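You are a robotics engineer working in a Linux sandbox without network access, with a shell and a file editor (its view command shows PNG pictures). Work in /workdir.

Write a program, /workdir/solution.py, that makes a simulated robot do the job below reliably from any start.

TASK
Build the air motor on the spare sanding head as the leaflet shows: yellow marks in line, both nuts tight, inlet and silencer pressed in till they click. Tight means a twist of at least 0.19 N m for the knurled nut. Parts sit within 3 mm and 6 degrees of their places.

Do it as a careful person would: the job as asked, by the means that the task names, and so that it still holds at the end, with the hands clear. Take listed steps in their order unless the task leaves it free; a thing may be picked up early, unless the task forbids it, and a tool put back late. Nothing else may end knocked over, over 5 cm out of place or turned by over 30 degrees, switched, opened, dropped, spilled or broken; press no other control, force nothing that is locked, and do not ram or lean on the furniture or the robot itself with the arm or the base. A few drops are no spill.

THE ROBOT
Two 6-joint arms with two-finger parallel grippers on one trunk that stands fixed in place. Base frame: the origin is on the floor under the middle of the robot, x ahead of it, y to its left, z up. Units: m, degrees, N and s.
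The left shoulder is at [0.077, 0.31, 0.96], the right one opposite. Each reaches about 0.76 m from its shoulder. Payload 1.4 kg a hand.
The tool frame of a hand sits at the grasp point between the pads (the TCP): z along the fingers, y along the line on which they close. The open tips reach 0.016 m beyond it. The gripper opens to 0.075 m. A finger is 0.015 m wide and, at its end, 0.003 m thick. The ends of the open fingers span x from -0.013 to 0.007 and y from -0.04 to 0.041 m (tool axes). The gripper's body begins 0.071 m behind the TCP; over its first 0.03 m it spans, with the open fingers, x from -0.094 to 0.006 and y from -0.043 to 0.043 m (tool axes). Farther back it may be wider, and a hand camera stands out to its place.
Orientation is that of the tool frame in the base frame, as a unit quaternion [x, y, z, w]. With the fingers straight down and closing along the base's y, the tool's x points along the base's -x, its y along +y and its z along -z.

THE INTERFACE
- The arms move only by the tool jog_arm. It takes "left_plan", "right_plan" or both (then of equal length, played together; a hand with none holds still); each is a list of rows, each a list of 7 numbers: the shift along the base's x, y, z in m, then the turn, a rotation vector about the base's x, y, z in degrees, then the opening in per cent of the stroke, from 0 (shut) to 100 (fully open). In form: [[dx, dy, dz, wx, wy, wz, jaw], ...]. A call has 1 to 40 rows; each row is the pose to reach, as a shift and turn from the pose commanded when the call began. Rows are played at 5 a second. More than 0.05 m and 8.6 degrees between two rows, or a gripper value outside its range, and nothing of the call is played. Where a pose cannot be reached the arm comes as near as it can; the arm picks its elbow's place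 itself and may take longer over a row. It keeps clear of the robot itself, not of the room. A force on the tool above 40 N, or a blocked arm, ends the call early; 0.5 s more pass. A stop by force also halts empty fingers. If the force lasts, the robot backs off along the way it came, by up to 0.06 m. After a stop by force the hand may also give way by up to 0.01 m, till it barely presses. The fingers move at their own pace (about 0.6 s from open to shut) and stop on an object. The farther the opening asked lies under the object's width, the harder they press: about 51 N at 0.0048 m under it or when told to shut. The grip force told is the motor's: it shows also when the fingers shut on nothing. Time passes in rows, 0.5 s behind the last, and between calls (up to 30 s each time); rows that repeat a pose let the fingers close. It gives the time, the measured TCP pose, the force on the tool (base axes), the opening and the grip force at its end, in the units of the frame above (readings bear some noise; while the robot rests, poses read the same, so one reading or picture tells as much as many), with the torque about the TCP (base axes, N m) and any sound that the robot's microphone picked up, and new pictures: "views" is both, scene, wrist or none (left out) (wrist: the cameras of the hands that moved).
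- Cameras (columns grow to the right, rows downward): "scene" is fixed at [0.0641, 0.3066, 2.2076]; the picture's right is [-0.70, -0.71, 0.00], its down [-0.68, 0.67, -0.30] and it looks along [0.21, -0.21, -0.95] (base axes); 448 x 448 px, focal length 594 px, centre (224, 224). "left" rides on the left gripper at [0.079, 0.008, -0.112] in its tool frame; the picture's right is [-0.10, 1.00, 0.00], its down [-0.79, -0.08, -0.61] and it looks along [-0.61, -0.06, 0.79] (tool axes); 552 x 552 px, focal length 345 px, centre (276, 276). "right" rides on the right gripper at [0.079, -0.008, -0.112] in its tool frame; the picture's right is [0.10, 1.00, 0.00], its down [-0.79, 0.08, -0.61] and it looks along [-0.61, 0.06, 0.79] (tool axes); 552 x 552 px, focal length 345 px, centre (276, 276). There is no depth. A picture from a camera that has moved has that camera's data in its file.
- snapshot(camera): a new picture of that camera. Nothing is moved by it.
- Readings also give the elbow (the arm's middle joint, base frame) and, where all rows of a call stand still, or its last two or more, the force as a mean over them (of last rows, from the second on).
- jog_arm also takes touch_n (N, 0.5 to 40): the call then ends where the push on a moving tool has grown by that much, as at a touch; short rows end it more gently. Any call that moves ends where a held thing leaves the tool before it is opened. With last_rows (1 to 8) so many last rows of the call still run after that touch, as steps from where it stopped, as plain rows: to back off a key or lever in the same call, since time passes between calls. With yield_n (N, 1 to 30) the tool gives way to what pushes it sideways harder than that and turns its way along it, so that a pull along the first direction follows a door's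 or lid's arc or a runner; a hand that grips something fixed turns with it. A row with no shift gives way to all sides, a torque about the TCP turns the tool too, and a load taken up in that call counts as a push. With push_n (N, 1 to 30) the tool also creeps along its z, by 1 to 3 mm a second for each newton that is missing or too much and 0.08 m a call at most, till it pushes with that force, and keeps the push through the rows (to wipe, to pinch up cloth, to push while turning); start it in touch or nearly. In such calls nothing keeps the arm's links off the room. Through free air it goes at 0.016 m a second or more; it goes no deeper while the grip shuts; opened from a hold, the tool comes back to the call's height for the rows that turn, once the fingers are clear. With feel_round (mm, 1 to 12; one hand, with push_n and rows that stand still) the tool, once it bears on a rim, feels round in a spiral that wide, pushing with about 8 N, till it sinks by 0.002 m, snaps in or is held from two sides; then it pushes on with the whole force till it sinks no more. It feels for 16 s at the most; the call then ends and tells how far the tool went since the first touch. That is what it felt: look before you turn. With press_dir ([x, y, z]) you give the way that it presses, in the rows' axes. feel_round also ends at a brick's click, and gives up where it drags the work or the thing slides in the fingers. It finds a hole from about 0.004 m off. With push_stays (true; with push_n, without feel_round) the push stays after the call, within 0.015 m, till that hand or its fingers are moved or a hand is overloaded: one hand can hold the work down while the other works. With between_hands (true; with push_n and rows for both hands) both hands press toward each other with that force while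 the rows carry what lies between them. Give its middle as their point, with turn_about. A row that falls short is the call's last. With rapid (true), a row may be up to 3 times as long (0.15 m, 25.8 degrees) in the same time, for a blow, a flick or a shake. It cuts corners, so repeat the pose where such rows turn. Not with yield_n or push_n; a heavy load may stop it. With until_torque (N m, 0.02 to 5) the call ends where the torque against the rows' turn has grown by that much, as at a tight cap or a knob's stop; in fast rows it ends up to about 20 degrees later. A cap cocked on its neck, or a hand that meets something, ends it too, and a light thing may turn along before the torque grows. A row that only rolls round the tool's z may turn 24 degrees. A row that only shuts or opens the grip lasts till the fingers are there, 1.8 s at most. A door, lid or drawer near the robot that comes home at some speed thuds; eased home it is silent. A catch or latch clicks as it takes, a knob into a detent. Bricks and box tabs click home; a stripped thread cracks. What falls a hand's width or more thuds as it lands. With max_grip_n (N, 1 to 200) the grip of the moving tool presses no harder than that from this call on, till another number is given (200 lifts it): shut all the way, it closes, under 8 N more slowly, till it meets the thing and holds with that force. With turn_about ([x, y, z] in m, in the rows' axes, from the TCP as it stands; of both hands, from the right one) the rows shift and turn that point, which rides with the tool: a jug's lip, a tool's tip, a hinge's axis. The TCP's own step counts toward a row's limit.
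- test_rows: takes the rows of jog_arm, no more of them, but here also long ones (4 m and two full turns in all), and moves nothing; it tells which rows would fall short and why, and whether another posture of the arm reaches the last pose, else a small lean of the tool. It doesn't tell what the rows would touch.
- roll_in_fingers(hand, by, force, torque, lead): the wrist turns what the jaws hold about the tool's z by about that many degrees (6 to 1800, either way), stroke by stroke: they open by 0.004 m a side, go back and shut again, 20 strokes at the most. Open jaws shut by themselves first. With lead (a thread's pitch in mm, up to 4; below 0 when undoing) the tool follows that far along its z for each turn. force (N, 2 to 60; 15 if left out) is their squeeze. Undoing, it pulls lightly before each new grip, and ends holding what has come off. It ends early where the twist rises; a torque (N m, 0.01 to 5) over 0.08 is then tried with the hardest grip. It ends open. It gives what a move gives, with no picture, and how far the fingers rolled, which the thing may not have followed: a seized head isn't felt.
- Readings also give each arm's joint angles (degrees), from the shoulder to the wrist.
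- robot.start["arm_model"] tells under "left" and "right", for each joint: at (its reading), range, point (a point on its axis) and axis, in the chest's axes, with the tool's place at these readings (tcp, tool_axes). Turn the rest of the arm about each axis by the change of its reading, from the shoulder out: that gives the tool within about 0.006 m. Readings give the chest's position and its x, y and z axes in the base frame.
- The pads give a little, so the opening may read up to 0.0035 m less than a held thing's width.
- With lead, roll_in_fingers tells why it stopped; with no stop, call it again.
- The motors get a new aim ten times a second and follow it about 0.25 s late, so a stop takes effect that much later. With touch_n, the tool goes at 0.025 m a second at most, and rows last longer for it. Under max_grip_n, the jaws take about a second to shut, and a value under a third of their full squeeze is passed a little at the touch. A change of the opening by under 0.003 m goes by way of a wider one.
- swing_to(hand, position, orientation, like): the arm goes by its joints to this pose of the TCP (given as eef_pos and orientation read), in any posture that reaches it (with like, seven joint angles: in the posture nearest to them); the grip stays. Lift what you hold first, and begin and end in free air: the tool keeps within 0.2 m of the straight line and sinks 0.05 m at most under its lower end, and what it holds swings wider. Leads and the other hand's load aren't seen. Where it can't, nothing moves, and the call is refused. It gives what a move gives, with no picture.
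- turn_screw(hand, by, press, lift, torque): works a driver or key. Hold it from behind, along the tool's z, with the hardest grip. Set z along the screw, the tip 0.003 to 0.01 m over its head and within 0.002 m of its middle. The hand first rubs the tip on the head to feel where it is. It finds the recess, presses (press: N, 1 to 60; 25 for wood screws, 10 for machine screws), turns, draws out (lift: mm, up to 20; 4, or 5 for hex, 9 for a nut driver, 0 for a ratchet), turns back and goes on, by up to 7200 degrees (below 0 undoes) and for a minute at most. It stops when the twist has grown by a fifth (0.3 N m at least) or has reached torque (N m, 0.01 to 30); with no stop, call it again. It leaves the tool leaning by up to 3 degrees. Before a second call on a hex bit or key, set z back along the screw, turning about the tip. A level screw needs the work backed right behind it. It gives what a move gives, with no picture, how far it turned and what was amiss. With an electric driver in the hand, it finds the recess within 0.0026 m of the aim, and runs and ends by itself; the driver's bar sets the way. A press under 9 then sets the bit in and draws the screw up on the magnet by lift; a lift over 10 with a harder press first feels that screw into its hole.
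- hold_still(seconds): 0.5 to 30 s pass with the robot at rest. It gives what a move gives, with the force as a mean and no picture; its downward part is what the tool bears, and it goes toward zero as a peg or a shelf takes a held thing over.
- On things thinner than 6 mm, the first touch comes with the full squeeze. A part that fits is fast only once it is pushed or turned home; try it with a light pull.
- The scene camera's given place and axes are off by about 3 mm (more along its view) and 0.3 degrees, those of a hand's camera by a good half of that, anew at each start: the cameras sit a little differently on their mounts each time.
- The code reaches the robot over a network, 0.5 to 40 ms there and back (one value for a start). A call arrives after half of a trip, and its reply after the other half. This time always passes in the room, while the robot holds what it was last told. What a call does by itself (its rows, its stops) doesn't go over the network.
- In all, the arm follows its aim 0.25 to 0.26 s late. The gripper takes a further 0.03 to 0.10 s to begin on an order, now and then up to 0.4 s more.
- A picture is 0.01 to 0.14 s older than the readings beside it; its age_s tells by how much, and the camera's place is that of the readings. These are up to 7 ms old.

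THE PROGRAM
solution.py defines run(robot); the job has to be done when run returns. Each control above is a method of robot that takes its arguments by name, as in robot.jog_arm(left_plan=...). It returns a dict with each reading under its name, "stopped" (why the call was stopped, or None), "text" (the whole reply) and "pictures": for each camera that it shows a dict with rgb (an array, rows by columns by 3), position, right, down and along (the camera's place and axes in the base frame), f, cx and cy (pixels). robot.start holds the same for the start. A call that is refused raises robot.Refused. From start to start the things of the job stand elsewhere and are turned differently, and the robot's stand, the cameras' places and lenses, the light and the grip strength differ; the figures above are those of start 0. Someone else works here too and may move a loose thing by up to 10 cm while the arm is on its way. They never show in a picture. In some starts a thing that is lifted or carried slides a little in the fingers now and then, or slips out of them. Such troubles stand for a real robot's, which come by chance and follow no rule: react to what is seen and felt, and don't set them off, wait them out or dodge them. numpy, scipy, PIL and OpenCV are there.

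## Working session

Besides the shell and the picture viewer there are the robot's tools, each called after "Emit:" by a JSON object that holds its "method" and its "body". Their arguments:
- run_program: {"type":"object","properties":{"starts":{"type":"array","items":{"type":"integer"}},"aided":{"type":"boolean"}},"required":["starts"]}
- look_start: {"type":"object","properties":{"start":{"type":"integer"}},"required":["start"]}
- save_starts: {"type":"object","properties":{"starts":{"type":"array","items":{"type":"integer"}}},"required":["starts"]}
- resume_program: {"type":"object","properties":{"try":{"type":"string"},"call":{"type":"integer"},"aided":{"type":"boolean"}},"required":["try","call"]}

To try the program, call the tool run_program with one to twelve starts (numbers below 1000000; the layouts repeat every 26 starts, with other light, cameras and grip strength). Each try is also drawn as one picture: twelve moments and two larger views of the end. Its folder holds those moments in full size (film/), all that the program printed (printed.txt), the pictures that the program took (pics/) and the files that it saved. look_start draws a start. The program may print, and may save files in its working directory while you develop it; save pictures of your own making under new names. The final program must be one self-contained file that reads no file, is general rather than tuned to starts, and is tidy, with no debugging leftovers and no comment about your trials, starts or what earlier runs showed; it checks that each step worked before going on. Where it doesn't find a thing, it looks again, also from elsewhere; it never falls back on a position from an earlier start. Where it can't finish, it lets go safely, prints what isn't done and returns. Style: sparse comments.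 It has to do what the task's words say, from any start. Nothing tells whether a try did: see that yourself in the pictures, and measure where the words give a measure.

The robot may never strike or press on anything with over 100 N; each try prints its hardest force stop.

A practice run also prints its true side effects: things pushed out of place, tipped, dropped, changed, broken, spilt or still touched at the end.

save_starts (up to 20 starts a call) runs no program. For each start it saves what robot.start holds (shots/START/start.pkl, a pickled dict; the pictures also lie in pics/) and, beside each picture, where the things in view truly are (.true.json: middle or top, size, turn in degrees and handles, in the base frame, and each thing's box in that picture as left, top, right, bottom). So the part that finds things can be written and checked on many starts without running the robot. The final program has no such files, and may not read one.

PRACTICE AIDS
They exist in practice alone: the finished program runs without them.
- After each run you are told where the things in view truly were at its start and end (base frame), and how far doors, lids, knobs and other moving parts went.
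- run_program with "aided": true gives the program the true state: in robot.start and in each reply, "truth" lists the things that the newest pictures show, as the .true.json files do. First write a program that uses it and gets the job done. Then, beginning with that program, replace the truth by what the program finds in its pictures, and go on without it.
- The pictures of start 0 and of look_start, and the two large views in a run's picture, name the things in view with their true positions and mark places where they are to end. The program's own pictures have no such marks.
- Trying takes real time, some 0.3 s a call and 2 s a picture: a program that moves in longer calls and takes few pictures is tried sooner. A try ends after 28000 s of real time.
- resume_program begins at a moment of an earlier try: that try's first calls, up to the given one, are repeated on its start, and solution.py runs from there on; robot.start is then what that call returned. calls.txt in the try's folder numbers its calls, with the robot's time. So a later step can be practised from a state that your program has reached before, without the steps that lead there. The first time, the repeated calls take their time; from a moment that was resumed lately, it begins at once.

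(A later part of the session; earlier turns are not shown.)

View /workdir/view/a.png

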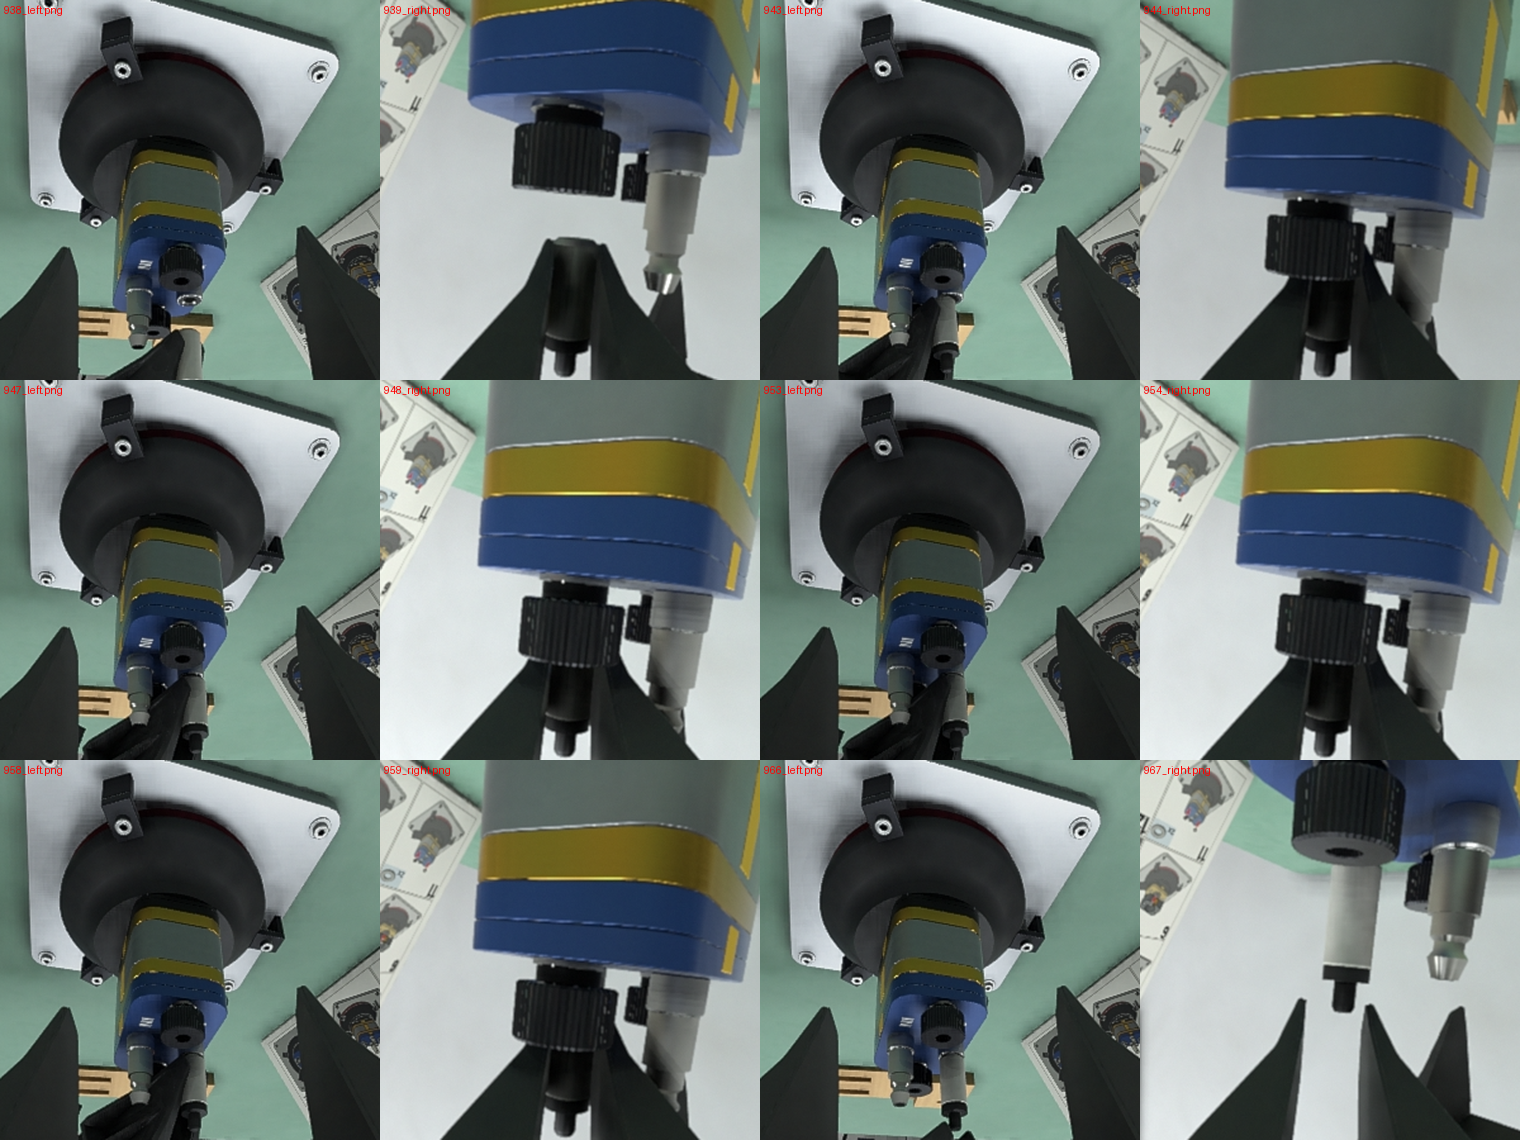

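```bash
cd /workdir; ls runs | tail -15; cat runs/053_start198/printed.txt; wc -l src/*.py
```

```text
050_start185
051_start185
052_start185
053_start194
053_start195
053_start196
053_start197
053_start198
053_start199
053_start200
053_start201
053_start202
053_start203
053_start204
053_start205
the plate slipped out of the fingers; trying again
The motor is built.
   182 src/a_geometry.py
   159 src/b_shapes.py
   104 src/c_parts.py
   190 src/d_vision.py
   299 src/e_arm.py
    84 src/f_head.py
   179 src/g_room.py
   218 src/gg_find.py
   101 src/h_survey.py
   133 src/i_locate.py
   200 src/j_grasps.py
    57 src/jj_rake.py
   303 src/k_hands.py
   486 src/m_job.py
    14 src/n_run.py
  2709 total
```

```bash
cd /workdir; cat src/m_job.py src/n_run.py
```

```text
# ---------------------------------------------------------------- the leaflet's steps

THREAD_PITCH, NUT_TWIST = 1.25 * MM, 0.26
PATIENCE = 7
# Rounds of putting a part in: the radii of the rubs and the doubt about the part's pose that is put up with (mm).
ROUNDS = (((3.5, 4.5, 6, 5), 1.9), ((3.5, 4.5, 6, 7.5), 2.3), ((3.5, 4.5, 6, 5, 7.5), 9))


class Option:
    """A loose part as a candidate for a place; scores(fallen) ranks the holds that reach that place."""

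    def __init__(self, bench, part, scores):
        self.part, self.scores = part, scores
        self.riders = [t for t in bench.things if t.kind in GRIPS and not t.built and t.middle[2] > part.middle[2] + 3 * MM
                       and part.shape.distance(apply(inv(part.pose), t.cloud - 5 * MM * UP)).min() < -1.5 * MM]
        self.spaces = {arm: bench.space(arm, [part] + self.riders) for arm in bench.arms}
        self.grasp = self.grasp_at(part.pose)
        on_motor = part.middle[2] > bench.head[2, 3] + SEAT * MM
        self.urgency = self.grasp.score * (0.5 if self.riders else 1) + 2 * on_motor - 0.1 * part.pose[0, 3]

    def grasp_at(self, T):
        return direct_grasp(self.part.kind, T, [(score, self.spaces[space.arm], hold) for score, space, hold in self.scores(toppled(T))])


class Job(Bench):
    under_way = False

    def survey(self):
        for arm in sorted(self.arms, key=lambda a: -abs(a.tool[1, 3])):
            arm.swing(posture(arm, *REST))
        left, right = self.arms
        views, self.head = calibrate_on_head(left, *rough_head(left), spread(60, 0, 0, 6))
        views += calibrate_on_head(right, look_round(right), self.head, spread(0, 0, 0, 0))[0]
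        self.things = [Thing("head", self.head, HEAD)]
        self.take_stock(views)

    def take_stock(self, views=()):
        """Finds all that is not yet on the motor; while something is missing, it looks from elsewhere and on the head too."""
        def search_chart(chart, any_stance):
            return [kind for kind, (count, *_) in STOCK.items()
                    if not chart.find(kind, count - sum(t.kind == kind for t in chart.things), any_stance)]

        fixed = [t for t in self.things if t.built or t.kind == "head"]
        for variant in range(len(LOOKOUT_CHANGES)):
            for arm in self.arms * (variant > 0 or not views):
                views = [*views, *look_round(arm, variant)] + (look_at_head(arm, self.head) if variant == 1 else [])
                glide(arm, posture(arm, *REST))
            chart = Chart(views)
            for thing in fixed:
                chart.add(thing)
            missing = search_chart(chart, False)
            if missing and variant:
                found, chart = chart.things, Chart(views)
                for thing in found:
                    chart.add(thing, *[0.2] * (thing in fixed))
                missing = search_chart(chart, True)
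            self.things, self.walls = chart.things, np.array([[0, -1, chart.grid[chart.table][:, 1].max() - 0.015]])
            keep_survey(self, views, missing)  #D
            if not missing:
                return

    def read_rotor(self, arms=None):
        """Measures how the rotor is turned and which slots hold a vane. Returns False if a vane lies on top instead."""
        rotor, vanes = self.built("rotor")[0], self.built("vane")
        views = self.views_of_head(rotor, arms)
        for view in views:
            view.screens = [s for s in view.screens if s[0] is not SHAPES["vane"]]
        refit_mate(views, rotor)
        seats = [slot @ shift(14.8 * MM) for slot in slots_of(rotor)]
        inside, between = brown_shares(views, rotor, [any(flat_distance(seat, v.pose) < 9.2 * MM for v in vanes) for seat in seats])
        log('  rotor', round(yaw_of(rotor.pose) / DEG), inside.round(2), between.round(2), keep=(views, rotor, rotor.pose))  #D
        if between.max() < 0.45:
            self.things = [t for t in self.things if t not in vanes]
            self.things += [Thing("vane", seat, built=True) for seat, brown in zip(seats, inside) if brown > 0.45]
        return between.max() < 0.45

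    def recover(self, afresh=False):
        """Draws the hands back after a mishap and, if they are empty, looks where everything is now. Afresh empties them."""
        for arm in sorted(self.arms, key=lambda a: -a.tool[2, 3]):
            self.withdraw(arm)
        for arm in self.arms:
            if afresh:
                self.empty(arm)
        if self.built("cylinder") and len(self.built("plate")) < 2:
            eye = min(self.arms, key=lambda a: a.held is not None)
            self.watch(eye.other, self.at(0, 0, 110)[:3, 3], [eye.other.q], self.built("rotor")[0], 1.0)
            self.read_rotor([eye])
            self.park(eye)
        if not any(arm.held for arm in self.arms):
            self.take_stock()

    def withdraw(self, arm):
        if arm.held and arm.width < grip_width(arm.held.kind, inv(arm.in_hand)) - 5 * MM:
            arm.held = None
        arm.force = GRIPS[arm.held.kind].weight * UP if arm.held else np.zeros(3)
        if not arm.held and arm.width > arm.opening + 2 * MM:
            arm.grip(arm.width + 2 * RELEASE)
        low = self.at(0, 0, STUD_TOP + 45)[2, 3] - apply(arm.tool, FINGERTIP)[2]
        if low > 0:
            arm.go(shift(z=low if flat_distance(arm.tool, self.head) < 0.07 else min(low, 0.06)) @ arm.tool, 0.01)
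        self.park(arm)

    def empty(self, arm):
        if arm.held:
            with contextlib.suppress(Lost):
                self.unload(arm)
            self.withdraw(arm)

    def attempt(self, step):
        for mishaps in range(PATIENCE + 1):
            try:
                if mishaps:
                    self.recover(mishaps % 2 == 0)
                return step()
            except Failure as trouble:
                log('TROUBLE', trouble, level=0); dump_state()  #D
                if mishaps == PATIENCE:
                    raise
                print(f"{trouble}; trying again")

    def at(self, x, y, z):
        return self.head @ shift(x * MM, y * MM, z * MM)

    def built(self, kind):
        return [t for t in self.things if t.kind == kind and t.built]

    def free_places(self, part):
        """Places on the table where the part can be put down, the handiest first; one that lay may lie again."""
        tree = cKDTree(np.vstack([t.cloud[:, :2] for t in self.things if t is not part]))
        poses, reach = [rot_z(yaw * DEG) for yaw in range(0, GRIPS[part.kind].symmetry or 1, 45)], part.shape.reach
        if awry(part):
            poses = [rot_z(yaw * DEG) @ resting(part.shape, turned) for turned in righting(part)[1] for yaw in range(0, 360, 30)]
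            reach *= 1.3
        elif part.pose[2, 2] < 0.85:
            poses += [rot_z(yaw * DEG) @ lying(part.shape) for yaw in range(0, 360, 45)]
            reach = np.hypot(reach, part.shape.height / 2)
        front = max(self.head[0, 3] - 0.215 + reach, 0.25)
        grid = np.array(list(itertools.product(np.arange(front, 0.58, 0.02), np.arange(-0.42, 0.43, 0.02))))
        room = tree.query(grid)[0] - reach
        merit = np.minimum(room, 0.06) - 0.06 * norm(grid - part.pose[:2, 3]) - 0.1 * np.abs(grid[:, 0] - 0.42)
        spots = []
        for k in np.argsort(-merit):
            if room[k] > 0.012 and all(norm(grid[k] - spot) > 0.09 for spot in spots):
                spots.append(grid[k])
        return [Place(part.kind, shift(*spot, TABLE_Z) @ T, 15) for spot in spots[:8] for T in poses]

    def plan_detour(self, option, floor):
        """A grasp and a place on the table from which the part can be taken better."""
        part, best = option.part, (Grasp(floor, None, None, 0), None)
        choice = (righting(part)[0] if awry(part) else holds(part.kind, toppled(part.pose))) + holds_by_the_ends(part)
        picks = [(best_pick(space, part.kind, part.pose, hold), liking, space, hold)
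                 for space in option.spaces.values() for hold, liking in choice]
        picks = sorted((p for p in picks if p[0].score > 0), key=lambda p: -p[0].score * p[1])[:36]
        for place in self.free_places(part):
            there = Grasp(0.0, None, None, 0)
            for grasp, liking, space, hold in picks:
                if liking * both(grasp.score, 1.8) > max(there.score, best[0].score / 1.2):
                    score = liking * both(grasp.score, place.best(space, hold)[0])
                    there = max(there, grasp._replace(score=score), key=lambda g: g.score)
            if both(there.score, 2) > best[0].score:
                score = both(there.score, 2 if awry(part) else option.grasp_at(place.pose).score)
                if score > best[0].score:
                    best = there._replace(score=score), place
            if picks and best[0].score > min(1.4, picks[0][0].score):
                break
        return best

    def put_down(self, arm, place):
        part, hold, drops = arm.held, inv(arm.in_hand), awry(arm.held)
        seat = place.best(self.space(arm), hold, 5)[1]
        if seat is None:
            raise Failure(f"the {part.kind} cannot be put down as it is held")
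        self.travel(arm, arm.reach(shift(z=0.04) @ seat @ hold))
        arm.go(shift(z=-6 * MM) @ seat @ hold, 0.006)
        self.let_go(arm, arm.in_hand, 0.05)
        if drops:
            return self.recover()
        part.pose = nudged(seat, gap(part.pose, seat) * [1, 1, 0, 0, 0, 1])
        self.relocate(arm, part, 14 * MM)
        self.park(arm)

    def unload(self, arm):
        """Puts what the hand holds on a free spot of the table; a part that has swung is righted by the table."""
        space, places = self.space(arm), self.free_places(arm.held)
        for swing in (0, -15, 15, -30, 30, -45, 45):
            in_hand = turned_about(arm.in_hand, FINGERTIP, (0, swing * DEG, 0))
            score, place = max(((min(place.best(space, inv(in_hand))[0], 1.4), place) for place in places), key=lambda p: p[0])
            if score > 0:
                arm.in_hand = in_hand
                break
        self.put_down(arm, place)

    def set_aside(self, part):
        anywhere = Place(part.kind, self.at(0, 0, STUD_TOP + 20))
        scores = functools.lru_cache(None)(lambda fallen: place_scores([self.space(arm) for arm in self.arms], anywhere, fallen))
        grasp, stop = self.plan_detour(Option(self, part, scores), 0.0)
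        if not stop:
            raise Failure(f"the {part.kind} cannot be moved out of the way")
        log('ASIDE', part.kind, part.pose[:3, 3].round(3), stop.pose[:2, 3].round(2), grasp.arm.hand, round(grasp.score, 2), level=0)  #D
        self.pick(part, grasp)
        self.put_down(grasp.arm, stop)

    def rake(self, arm, part):
        """Hooks shut fingers over a rim of a part that is out of grasp, and slides it a step towards a better place.

        Returns False if that cannot be done.
        """
        space, tree = self.space(arm, [part]), cKDTree(np.vstack([t.guard[:, :2] for t in self.things if t is not part]))

        def room(points):
            return tree.query(points[:, :2])[0].min()

        level, goal = max(part.shape.height - 8 * MM, 4 * MM) * UP, rake_goal(space, part, room)
        for start, end in pulls(arm, part, goal, room)[:300] if goal is not None else ():
            hold = rake_hold(space, np.linspace(start, end, 2 + int(norm(end - start) / 0.012)) + level)
            if hold is not None:
                break
        else:
            return False
        log('RAKE', part.kind, part.pose[:2, 3].round(3), round(yaw_of(part.pose) / DEG), start[:2].round(3), end[:2].round(3), (arm.inverse(shift(*(start + level)) @ hold) / DEG).round(), 'expect', pulls.ends[(*end,)][:2, 3].round(3), round(yaw_of(pulls.ends[(*end,)]) / DEG), level=0); self.expect = pulls.ends[(*end,)]  #D
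        on_part = apply(inv(part.pose), [start + level, end + level])
        self.travel(arm, arm.reach(shift(*(start + level + 0.04 * UP)) @ hold), MM)
        self.relocate(arm, part, 14 * MM)
        start, end = apply(upright(part.pose), on_part)
        arm.land(shift(*(start + 6 * MM * UP)) @ hold, 0.025)
        arm.force, arm.force_point = -4 * UP, FINGERTIP
        arm.follow([arm.reach(shift(*start) @ hold)] * 2 + arm.line_path(shift(*start) @ hold, shift(*end) @ hold, 4 * MM))
        arm.force = np.zeros(3)
        arm.go(shift(z=part.cloud[:, 2].max() + 0.03 - apply(arm.tool, FINGERTIP)[2]) @ arm.tool)
        self.recover()
        return True

    def fetch(self, place):
        """Takes up a part so that it can go to the place; if need be, it is first freed, drawn nearer or put down another way."""
        kind = place.kind
        for arm in self.arms:
            if arm.held and arm.held.kind == kind and place.best(self.space(arm), inv(arm.in_hand), 5)[0] > 0:
                return arm
            if arm.held:
                self.unload(arm)
        loose = [t for t in self.things if t.kind == kind and not t.built]
        spaces = [self.space(arm, loose) for arm in self.arms]
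        scores = functools.lru_cache(None)(lambda fallen: place_scores(spaces, place, fallen))
        if not scores(0):
            raise Failure(f"no hand reaches the place of the {kind}")
        detours = 0
        for _ in range(14):
            options = [Option(self, part, scores) for part in self.things if part.kind == kind and not part.built]
            if not options:
                raise Lost(f"no {kind} is to be seen")
            option = max(options, key=lambda o: o.urgency)
            part, grasp = option.part, option.grasp
            near = min(self.arms, key=lambda arm: distance_from(arm, part.middle))
            if option.riders or awry(part):
                self.set_aside((option.riders + [part])[0])
                continue
            far = distance_from(near, part.middle) > FAR and not graspable(option.spaces[near], kind, part.pose, 0.45)
            if far and kind not in TIPPY and self.rake(near, part):
                continue
            if detours < 2 and grasp.score < min(WORKABLE if kind in (*TIPPY, "washer") or detours else GOOD, 0.8 * scores(0)[0][0]):
                first, stop = self.plan_detour(option, 1.25 * grasp.score)
                if stop:
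                    log('DETOUR', kind, part.pose[:3, 3].round(3), stop.pose[:2, 3].round(2), toppled(stop.pose), first.arm.hand, round(first.score, 2), level=0)  #D
                    self.pick(part, first)
                    self.put_down(first.arm, stop)
                    detours += 1
                    continue
            if not grasp.arm:
                break
            log('FETCH', part.kind, part.pose[:3, 3].round(3), grasp.arm.hand, round(grasp.score, 2), 'pitch', round(np.arcsin(-grasp.tool[2, 0]) / DEG), level=0)  #D
            self.pick(part, grasp)
            return grasp.arm
        raise Failure(f"no grasp takes the {kind} to its place")

    def insert(self, place):
        """Fetches a part and leads it into its place, without letting go; if that fails, the other hand watches from elsewhere."""
        arm = self.fetch(place)
        part, hold, space = arm.held, inv(arm.in_hand), self.space(arm)
        self.under_way = True
        _, seat, drop = place.best(space, hold, 5)
        if seat is None:
            raise Failure(f"the {part.kind} cannot be put in as it is held")
        entry = shift(z=place.entry) @ seat
        on_mate = inv(place.mate.pose) @ entry if place.mate else entry
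        postures = [arm.reach(shift(z=z) @ seat @ hold) for z in (place.entry + 3 * MM, drop, place.entry + 0.04)]
        clear = shift(z=max(place.entry + 0.02, self.at(0, 0, STUD_TOP + 14)[2, 3] - seat[2, 3])) @ seat @ hold
        depth = 4.2 * MM if part.kind == "washer" else np.interp(place.entry - drop, (3 * MM, 7 * MM), (0.8 * MM, 3.8 * MM))
        for again, (radii, doubt) in enumerate(ROUNDS):
            self.watch(arm, entry[:3, 3], postures, part, elsewhere=again > 0)
            self.travel(arm, arm.reach(clear))
            arm.land(shift(z=9 * MM) @ entry @ inv(arm.in_hand))
            engaged = self.engage(arm, on_mate, depth, place.mate, radii, doubt * MM)
            if engaged:
                break
            arm.go(shift(z=clear[2, 3] - arm.tool[2, 3]) @ arm.tool)
        else:
            raise Failure(f"the {part.kind} did not go in")
        carried, seat = engaged[0], shift(z=-place.entry) @ engaged[1]
        if part.kind == "rotor":
            seat[:3, 3] = place.pose[:3, 3]
        self.slide(arm, carried, shift(z=drop) @ seat)
        return arm, carried, seat

    def leave(self, arm, carried):
        part = arm.held
        top = max(self.at(0, 0, STUD_TOP)[2, 3], (arm.tool @ carried)[2, 3] + part.shape.height)
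        self.let_go(arm, carried, top + 0.015 - apply(arm.tool, FINGERTIP)[2])
        part.built, self.under_way = True, False
        return part

    def dropped_in(self, place):
        """A part that slipped on its way and is found nowhere else may have dropped into its place; it is entered there to be checked."""
        kin = [t for t in self.things if t.kind == place.kind]
        here = [t for t in kin if not t.built and norm((t.middle - place.pose[:3, 3])[:2]) < 12 * MM]
        if not self.under_way or any(arm.held for arm in self.arms) or len(kin) - len(here) >= STOCK[place.kind][0]:
            return None
        self.things = [t for t in self.things if t not in here] + [Thing(place.kind, place.pose, built=True)]
        self.under_way = False
        return self.things[-1], place.pose, place.entry

    def stack(self, kind, y, z, entry, drops, mate=None):
        place = Place(kind, self.at(0, y, z), entry, drops, mate and self.built(mate)[0])
        dropped = self.dropped_in(place)
        if dropped:
            return dropped
        arm, carried, seat = self.insert(place)
        return self.leave(arm, carried), place.pose @ rot_z(yaw_of(inv(self.head) @ seat)), place.entry

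    def vane_place(self, rotor):
        """The handiest free slot, across from the vane block, and the moves that then bring the next one there."""
        side = -1 if any(t.kind == "block" and t.pose[1, 3] < self.head[1, 3] for t in self.things) else 1
        arm = max(self.arms, key=lambda a: (bool(a.held and a.held.kind == "vane"), SIDE[a.hand] == side))
        choice = [inv(arm.in_hand)] if arm.held and arm.held.kind == "vane" else [hold for hold, _ in holds("vane")]
        slots = [s for s in slots_of(rotor) if all(flat_distance(s @ shift(15 * MM), v.pose) > 9 * MM for v in self.built("vane"))]
        slots.sort(key=lambda s: abs(wrap(yaw_of(s) + side * 114 * DEG)))
        space, options = self.space(arm), []
        for slot, end in itertools.product(slots, (177, 166, 150, None)):
            angle = wrap(-side * end * DEG - yaw_of(slot)) if end and len(slots) > 1 else 0.0
            turns = [slot @ rot_z(a) @ inv(slot) for a in np.linspace(0, angle, 2 + int(abs(angle) / (4 * DEG)))]
            play = 3.1 + 2.1 * np.cos(yaw_of(inv(self.head) @ slot))
            place = Place("vane", slot @ shift((14.3 + min(play / 2, 1.3)) * MM), 30, (23, 25), rotor, turns[::-8])
            options.append((min(max(place.best(space, hold)[0] for hold in choice), 0.4), place, turns))
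        return max(options, key=lambda option: option[0])[1:]

    def vane(self, count):
        """Puts a vane into a free slot, so that there are so many, and with it turns the rotor on to the next slot."""
        if len(self.built("vane")) >= count:
            return
        rotor = self.built("rotor")[0]
        self.built("shaft")[0].pose = shift(*rotor.pose[:2, 3], self.at(0, 0, 58)[2, 3])
        place, turns = self.vane_place(rotor)
        arm, carried, seat = self.insert(place)
        log('  turn rotor', round(yaw_of(place.pose) / DEG), round(yaw_of(turns[-1]) / DEG))  #D
        arm.follow([arm.reach(shift(z=16 * MM) @ move @ seat @ inv(carried)) for move in turns])
        for thing in [rotor] + self.built("vane"):
            thing.pose = turns[-1] @ thing.pose
        seat, carried = turns[-1] @ seat, self.locate_held(arm, False)
        if arm.held.pose[2, 3] - seat[2, 3] > place.entry - 2.5 * MM:
            raise Failure("the vane came out of its slot")
        vane = self.leave(arm, carried)
        for _ in range(3):
            fit = self.inspect(vane, seat, place.entry)
            height = (vane.pose[2, 3] - seat[2, 3]) * (fit.count > 30 and fit.support > 0.6)
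            if not 2.5 * MM < height < 26 * MM:
                break
            self.press(vane, height)
        vane.pose = seat
        if height > 2.5 * MM or not self.read_rotor():
            self.things.remove(vane)
        if len(self.built("vane")) < count:
            raise Lost("the vane is not in its slot")

    def tighten(self, y):
        """Runs a nut down stroke by stroke; near its seat the strokes go in short pieces, till the twist is there."""
        seat, opening = self.at(0, y, 138), 34 * MM
        nut = min(self.built("nut"), key=lambda t: flat_distance(t.pose, seat))
        arm, hold, last, first = best_sweep([self.space(a, [nut]) for a in self.arms], seat[:3, 3], opening)
        if first - last < 20 * DEG:
            raise Failure("no hand has room to turn the nut")
        height = nut.pose[2, 3] - seat[2, 3]

        def tool(angle, rise=0.0):
            return shift(*seat[:3, 3]) @ shift(z=max(height, 0) + rise) @ rot_z(angle) @ hold

        def arc(a, b):
            return np.linspace(a, b, 2 + int(abs(a - b) / (7.5 * DEG)))[1:]

        self.watch(arm, seat[:3, 3], [arm.reach(tool(a, z)) for a in np.r_[0, np.linspace(first, last, 9)] for z in (0, 0.035)], nut)
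        self.travel(arm, arm.reach(tool(0, 0.035)), opening)
        arm.land(tool(0), 0.025)
        angle, idle, squeeze, near = 0.0, [0.06], 34, False
        for stroke in range(70):
            near = near or height < 0.8 * MM
            begin, end = np.clip((first, last), -35 * DEG, 35 * DEG) if near else (first, last)
            arm.follow([arm.reach(tool(a)) for a in arc(angle, begin)], ease=True)
            if stroke % 4 == 3:
                self.inspect(nut, seat, 0.012)
                height = nut.pose[2, 3] - seat[2, 3]
                near = near and height < 1.5 * MM
            arm.grip(0, squeeze if near else 20)
            arm.force, arm.force_point = -3 * UP * (height > 6.5 * MM), FINGERTIP
            angles, twists = arc(begin, end), []
            for piece in np.array_split(angles, max(len(angles) // 2, 1) if near else 1):
                arm.follow([arm.reach(tool(a)) for a in piece])
                angle = piece[-1]
                twists.append(arm.twist(seat[:3, 3]) - np.median(idle))
                if twists[-1] > NUT_TWIST or arm.width < 0.02 or np.sum(np.greater(twists, NUT_TWIST / 2)) > 2:
                    break
            log('  stroke', stroke, round(height / MM, 1), round((begin - angle) / DEG), np.round(twists, 2), round(np.median(idle), 2), squeeze * near, arm.width)  #D
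            tight, resisted = near and twists[-1] > NUT_TWIST, max(twists) > NUT_TWIST / 2 or arm.width < 0.02
            arm.force = np.zeros(3)
            arm.relax()
            arm.grip(opening)
            if tight:
                arm.go(tool(angle, 0.035))
                self.inspect(nut, seat, 0.012)
                if nut.pose[2, 3] - seat[2, 3] > 1.5 * MM:
                    raise Failure("the nut binds above its seat")
                return
            if resisted:
                near, squeeze = True, min(squeeze + 8 * near, 60)
            else:
                height -= (begin - angle) / (2 * np.pi) * THREAD_PITCH
                idle += [twists[-1] + np.median(idle)] * (not near)
        raise Failure("the nut does not get tight")

    def fitting(self, kind, x):
        def clicked():
            return any("snap" in sound or "click" in sound for sound in arm.heard)

        cover = self.built("cover")[0]
        for arm in self.arms:
            arm.heard.clear()
        arm, carried, seat = self.insert(Place(kind, upright(cover.pose) @ shift(x * MM, 0, 16 * MM), 11, (0,), cover))
        for push in (6, 12, 20, 26):
            if not clicked():
                carried = self.locate_held(arm, True)
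                log('  push', push, (gap(arm.held.pose, seat) / U).round(1))  #D
                if arm.held.pose[2, 3] - seat[2, 3] > 8 * MM:
                    raise Failure(f"the {kind} is not in its port")
                arm.force, arm.force_point = -push * UP, carried[:3, 3]
                arm.go(seat @ rot_z(yaw_of(inv(seat) @ arm.held.pose)) @ inv(carried))
        part = self.leave(arm, carried)
        return None if clicked() else (part, seat @ shift(z=MM), 0.012)

    def carry_out(self, step):
        """Does a step. If it gives back a part and its seat, that is checked, and the step is done again if the part is gone."""
        for _ in range(3):
            placed = self.attempt(step)
            if not placed or self.attempt(functools.partial(self.settle, *placed)):
                return
            log('TROUBLE', placed[0].kind, 'gone', level=-1)  #D
            self.things.remove(placed[0])
            self.recover()
        raise Failure("the part does not stay in its place")

    def steps(self):
        do = functools.partial
        return {
            "lower bearing": do(self.stack, "bearing", 0, 62, 8, (5,)),
            "shaft": do(self.stack, "shaft", 0, 58, 12, (1,)),
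            "lower end plate": do(self.stack, "plate", 0, 70, 81, (1, 10, 20)),
            "rotor": do(self.stack, "rotor", 0, 80, 48, (1, 8), "shaft"),
            "cylinder": do(self.stack, "cylinder", 0, 80, 71, (1, 8)),
            **{f"vane {count}": do(self.vane, count) for count in range(1, 6)},
            "upper end plate": do(self.stack, "plate", 0, 110, 41, (1,)),
            "upper bearing": do(self.stack, "bearing", 0, 120, 8, (1,), "shaft"),
            "cover": do(self.stack, "cover", 0, 120, 31, (1,)),
            "left washer": do(self.stack, "washer", STUD_Y, 136, 15, (9, 10.5)),
            "right washer": do(self.stack, "washer", -STUD_Y, 136, 15, (9, 10.5)),
            "left nut": do(self.stack, "nut", STUD_Y, 145.5, 5.5, (0,)),
            "tightening the left nut": do(self.tighten, STUD_Y),
            "right nut": do(self.stack, "nut", -STUD_Y, 145.5, 5.5, (0,)),
            "tightening the right nut": do(self.tighten, -STUD_Y),
            "inlet": do(self.fitting, "inlet", -16),
            "silencer": do(self.fitting, "silencer", 16),
        }

    def stand_back(self):
        """Empties the hands and takes them clear of the work."""
        for arm in sorted(self.arms, key=lambda a: -a.tool[2, 3]):
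            try:
                self.withdraw(arm)
                self.empty(arm)
            except Failure as trouble:
                print(f"the {arm.hand} hand may not be clear: {trouble}")
def run(robot):
    job = Job(robot)
    left_to_do = job.steps()
    try:
        job.survey()
        for name, step in list(left_to_do.items()):
            job.carry_out(step)
            del left_to_do[name]
    except Exception as trouble:
        print(f"Stopped: {trouble}. Not done: {', '.join(left_to_do)}.")
    else:
        print("The motor is built.")
    if len(job.things) > 1:
        job.stand_back()
```

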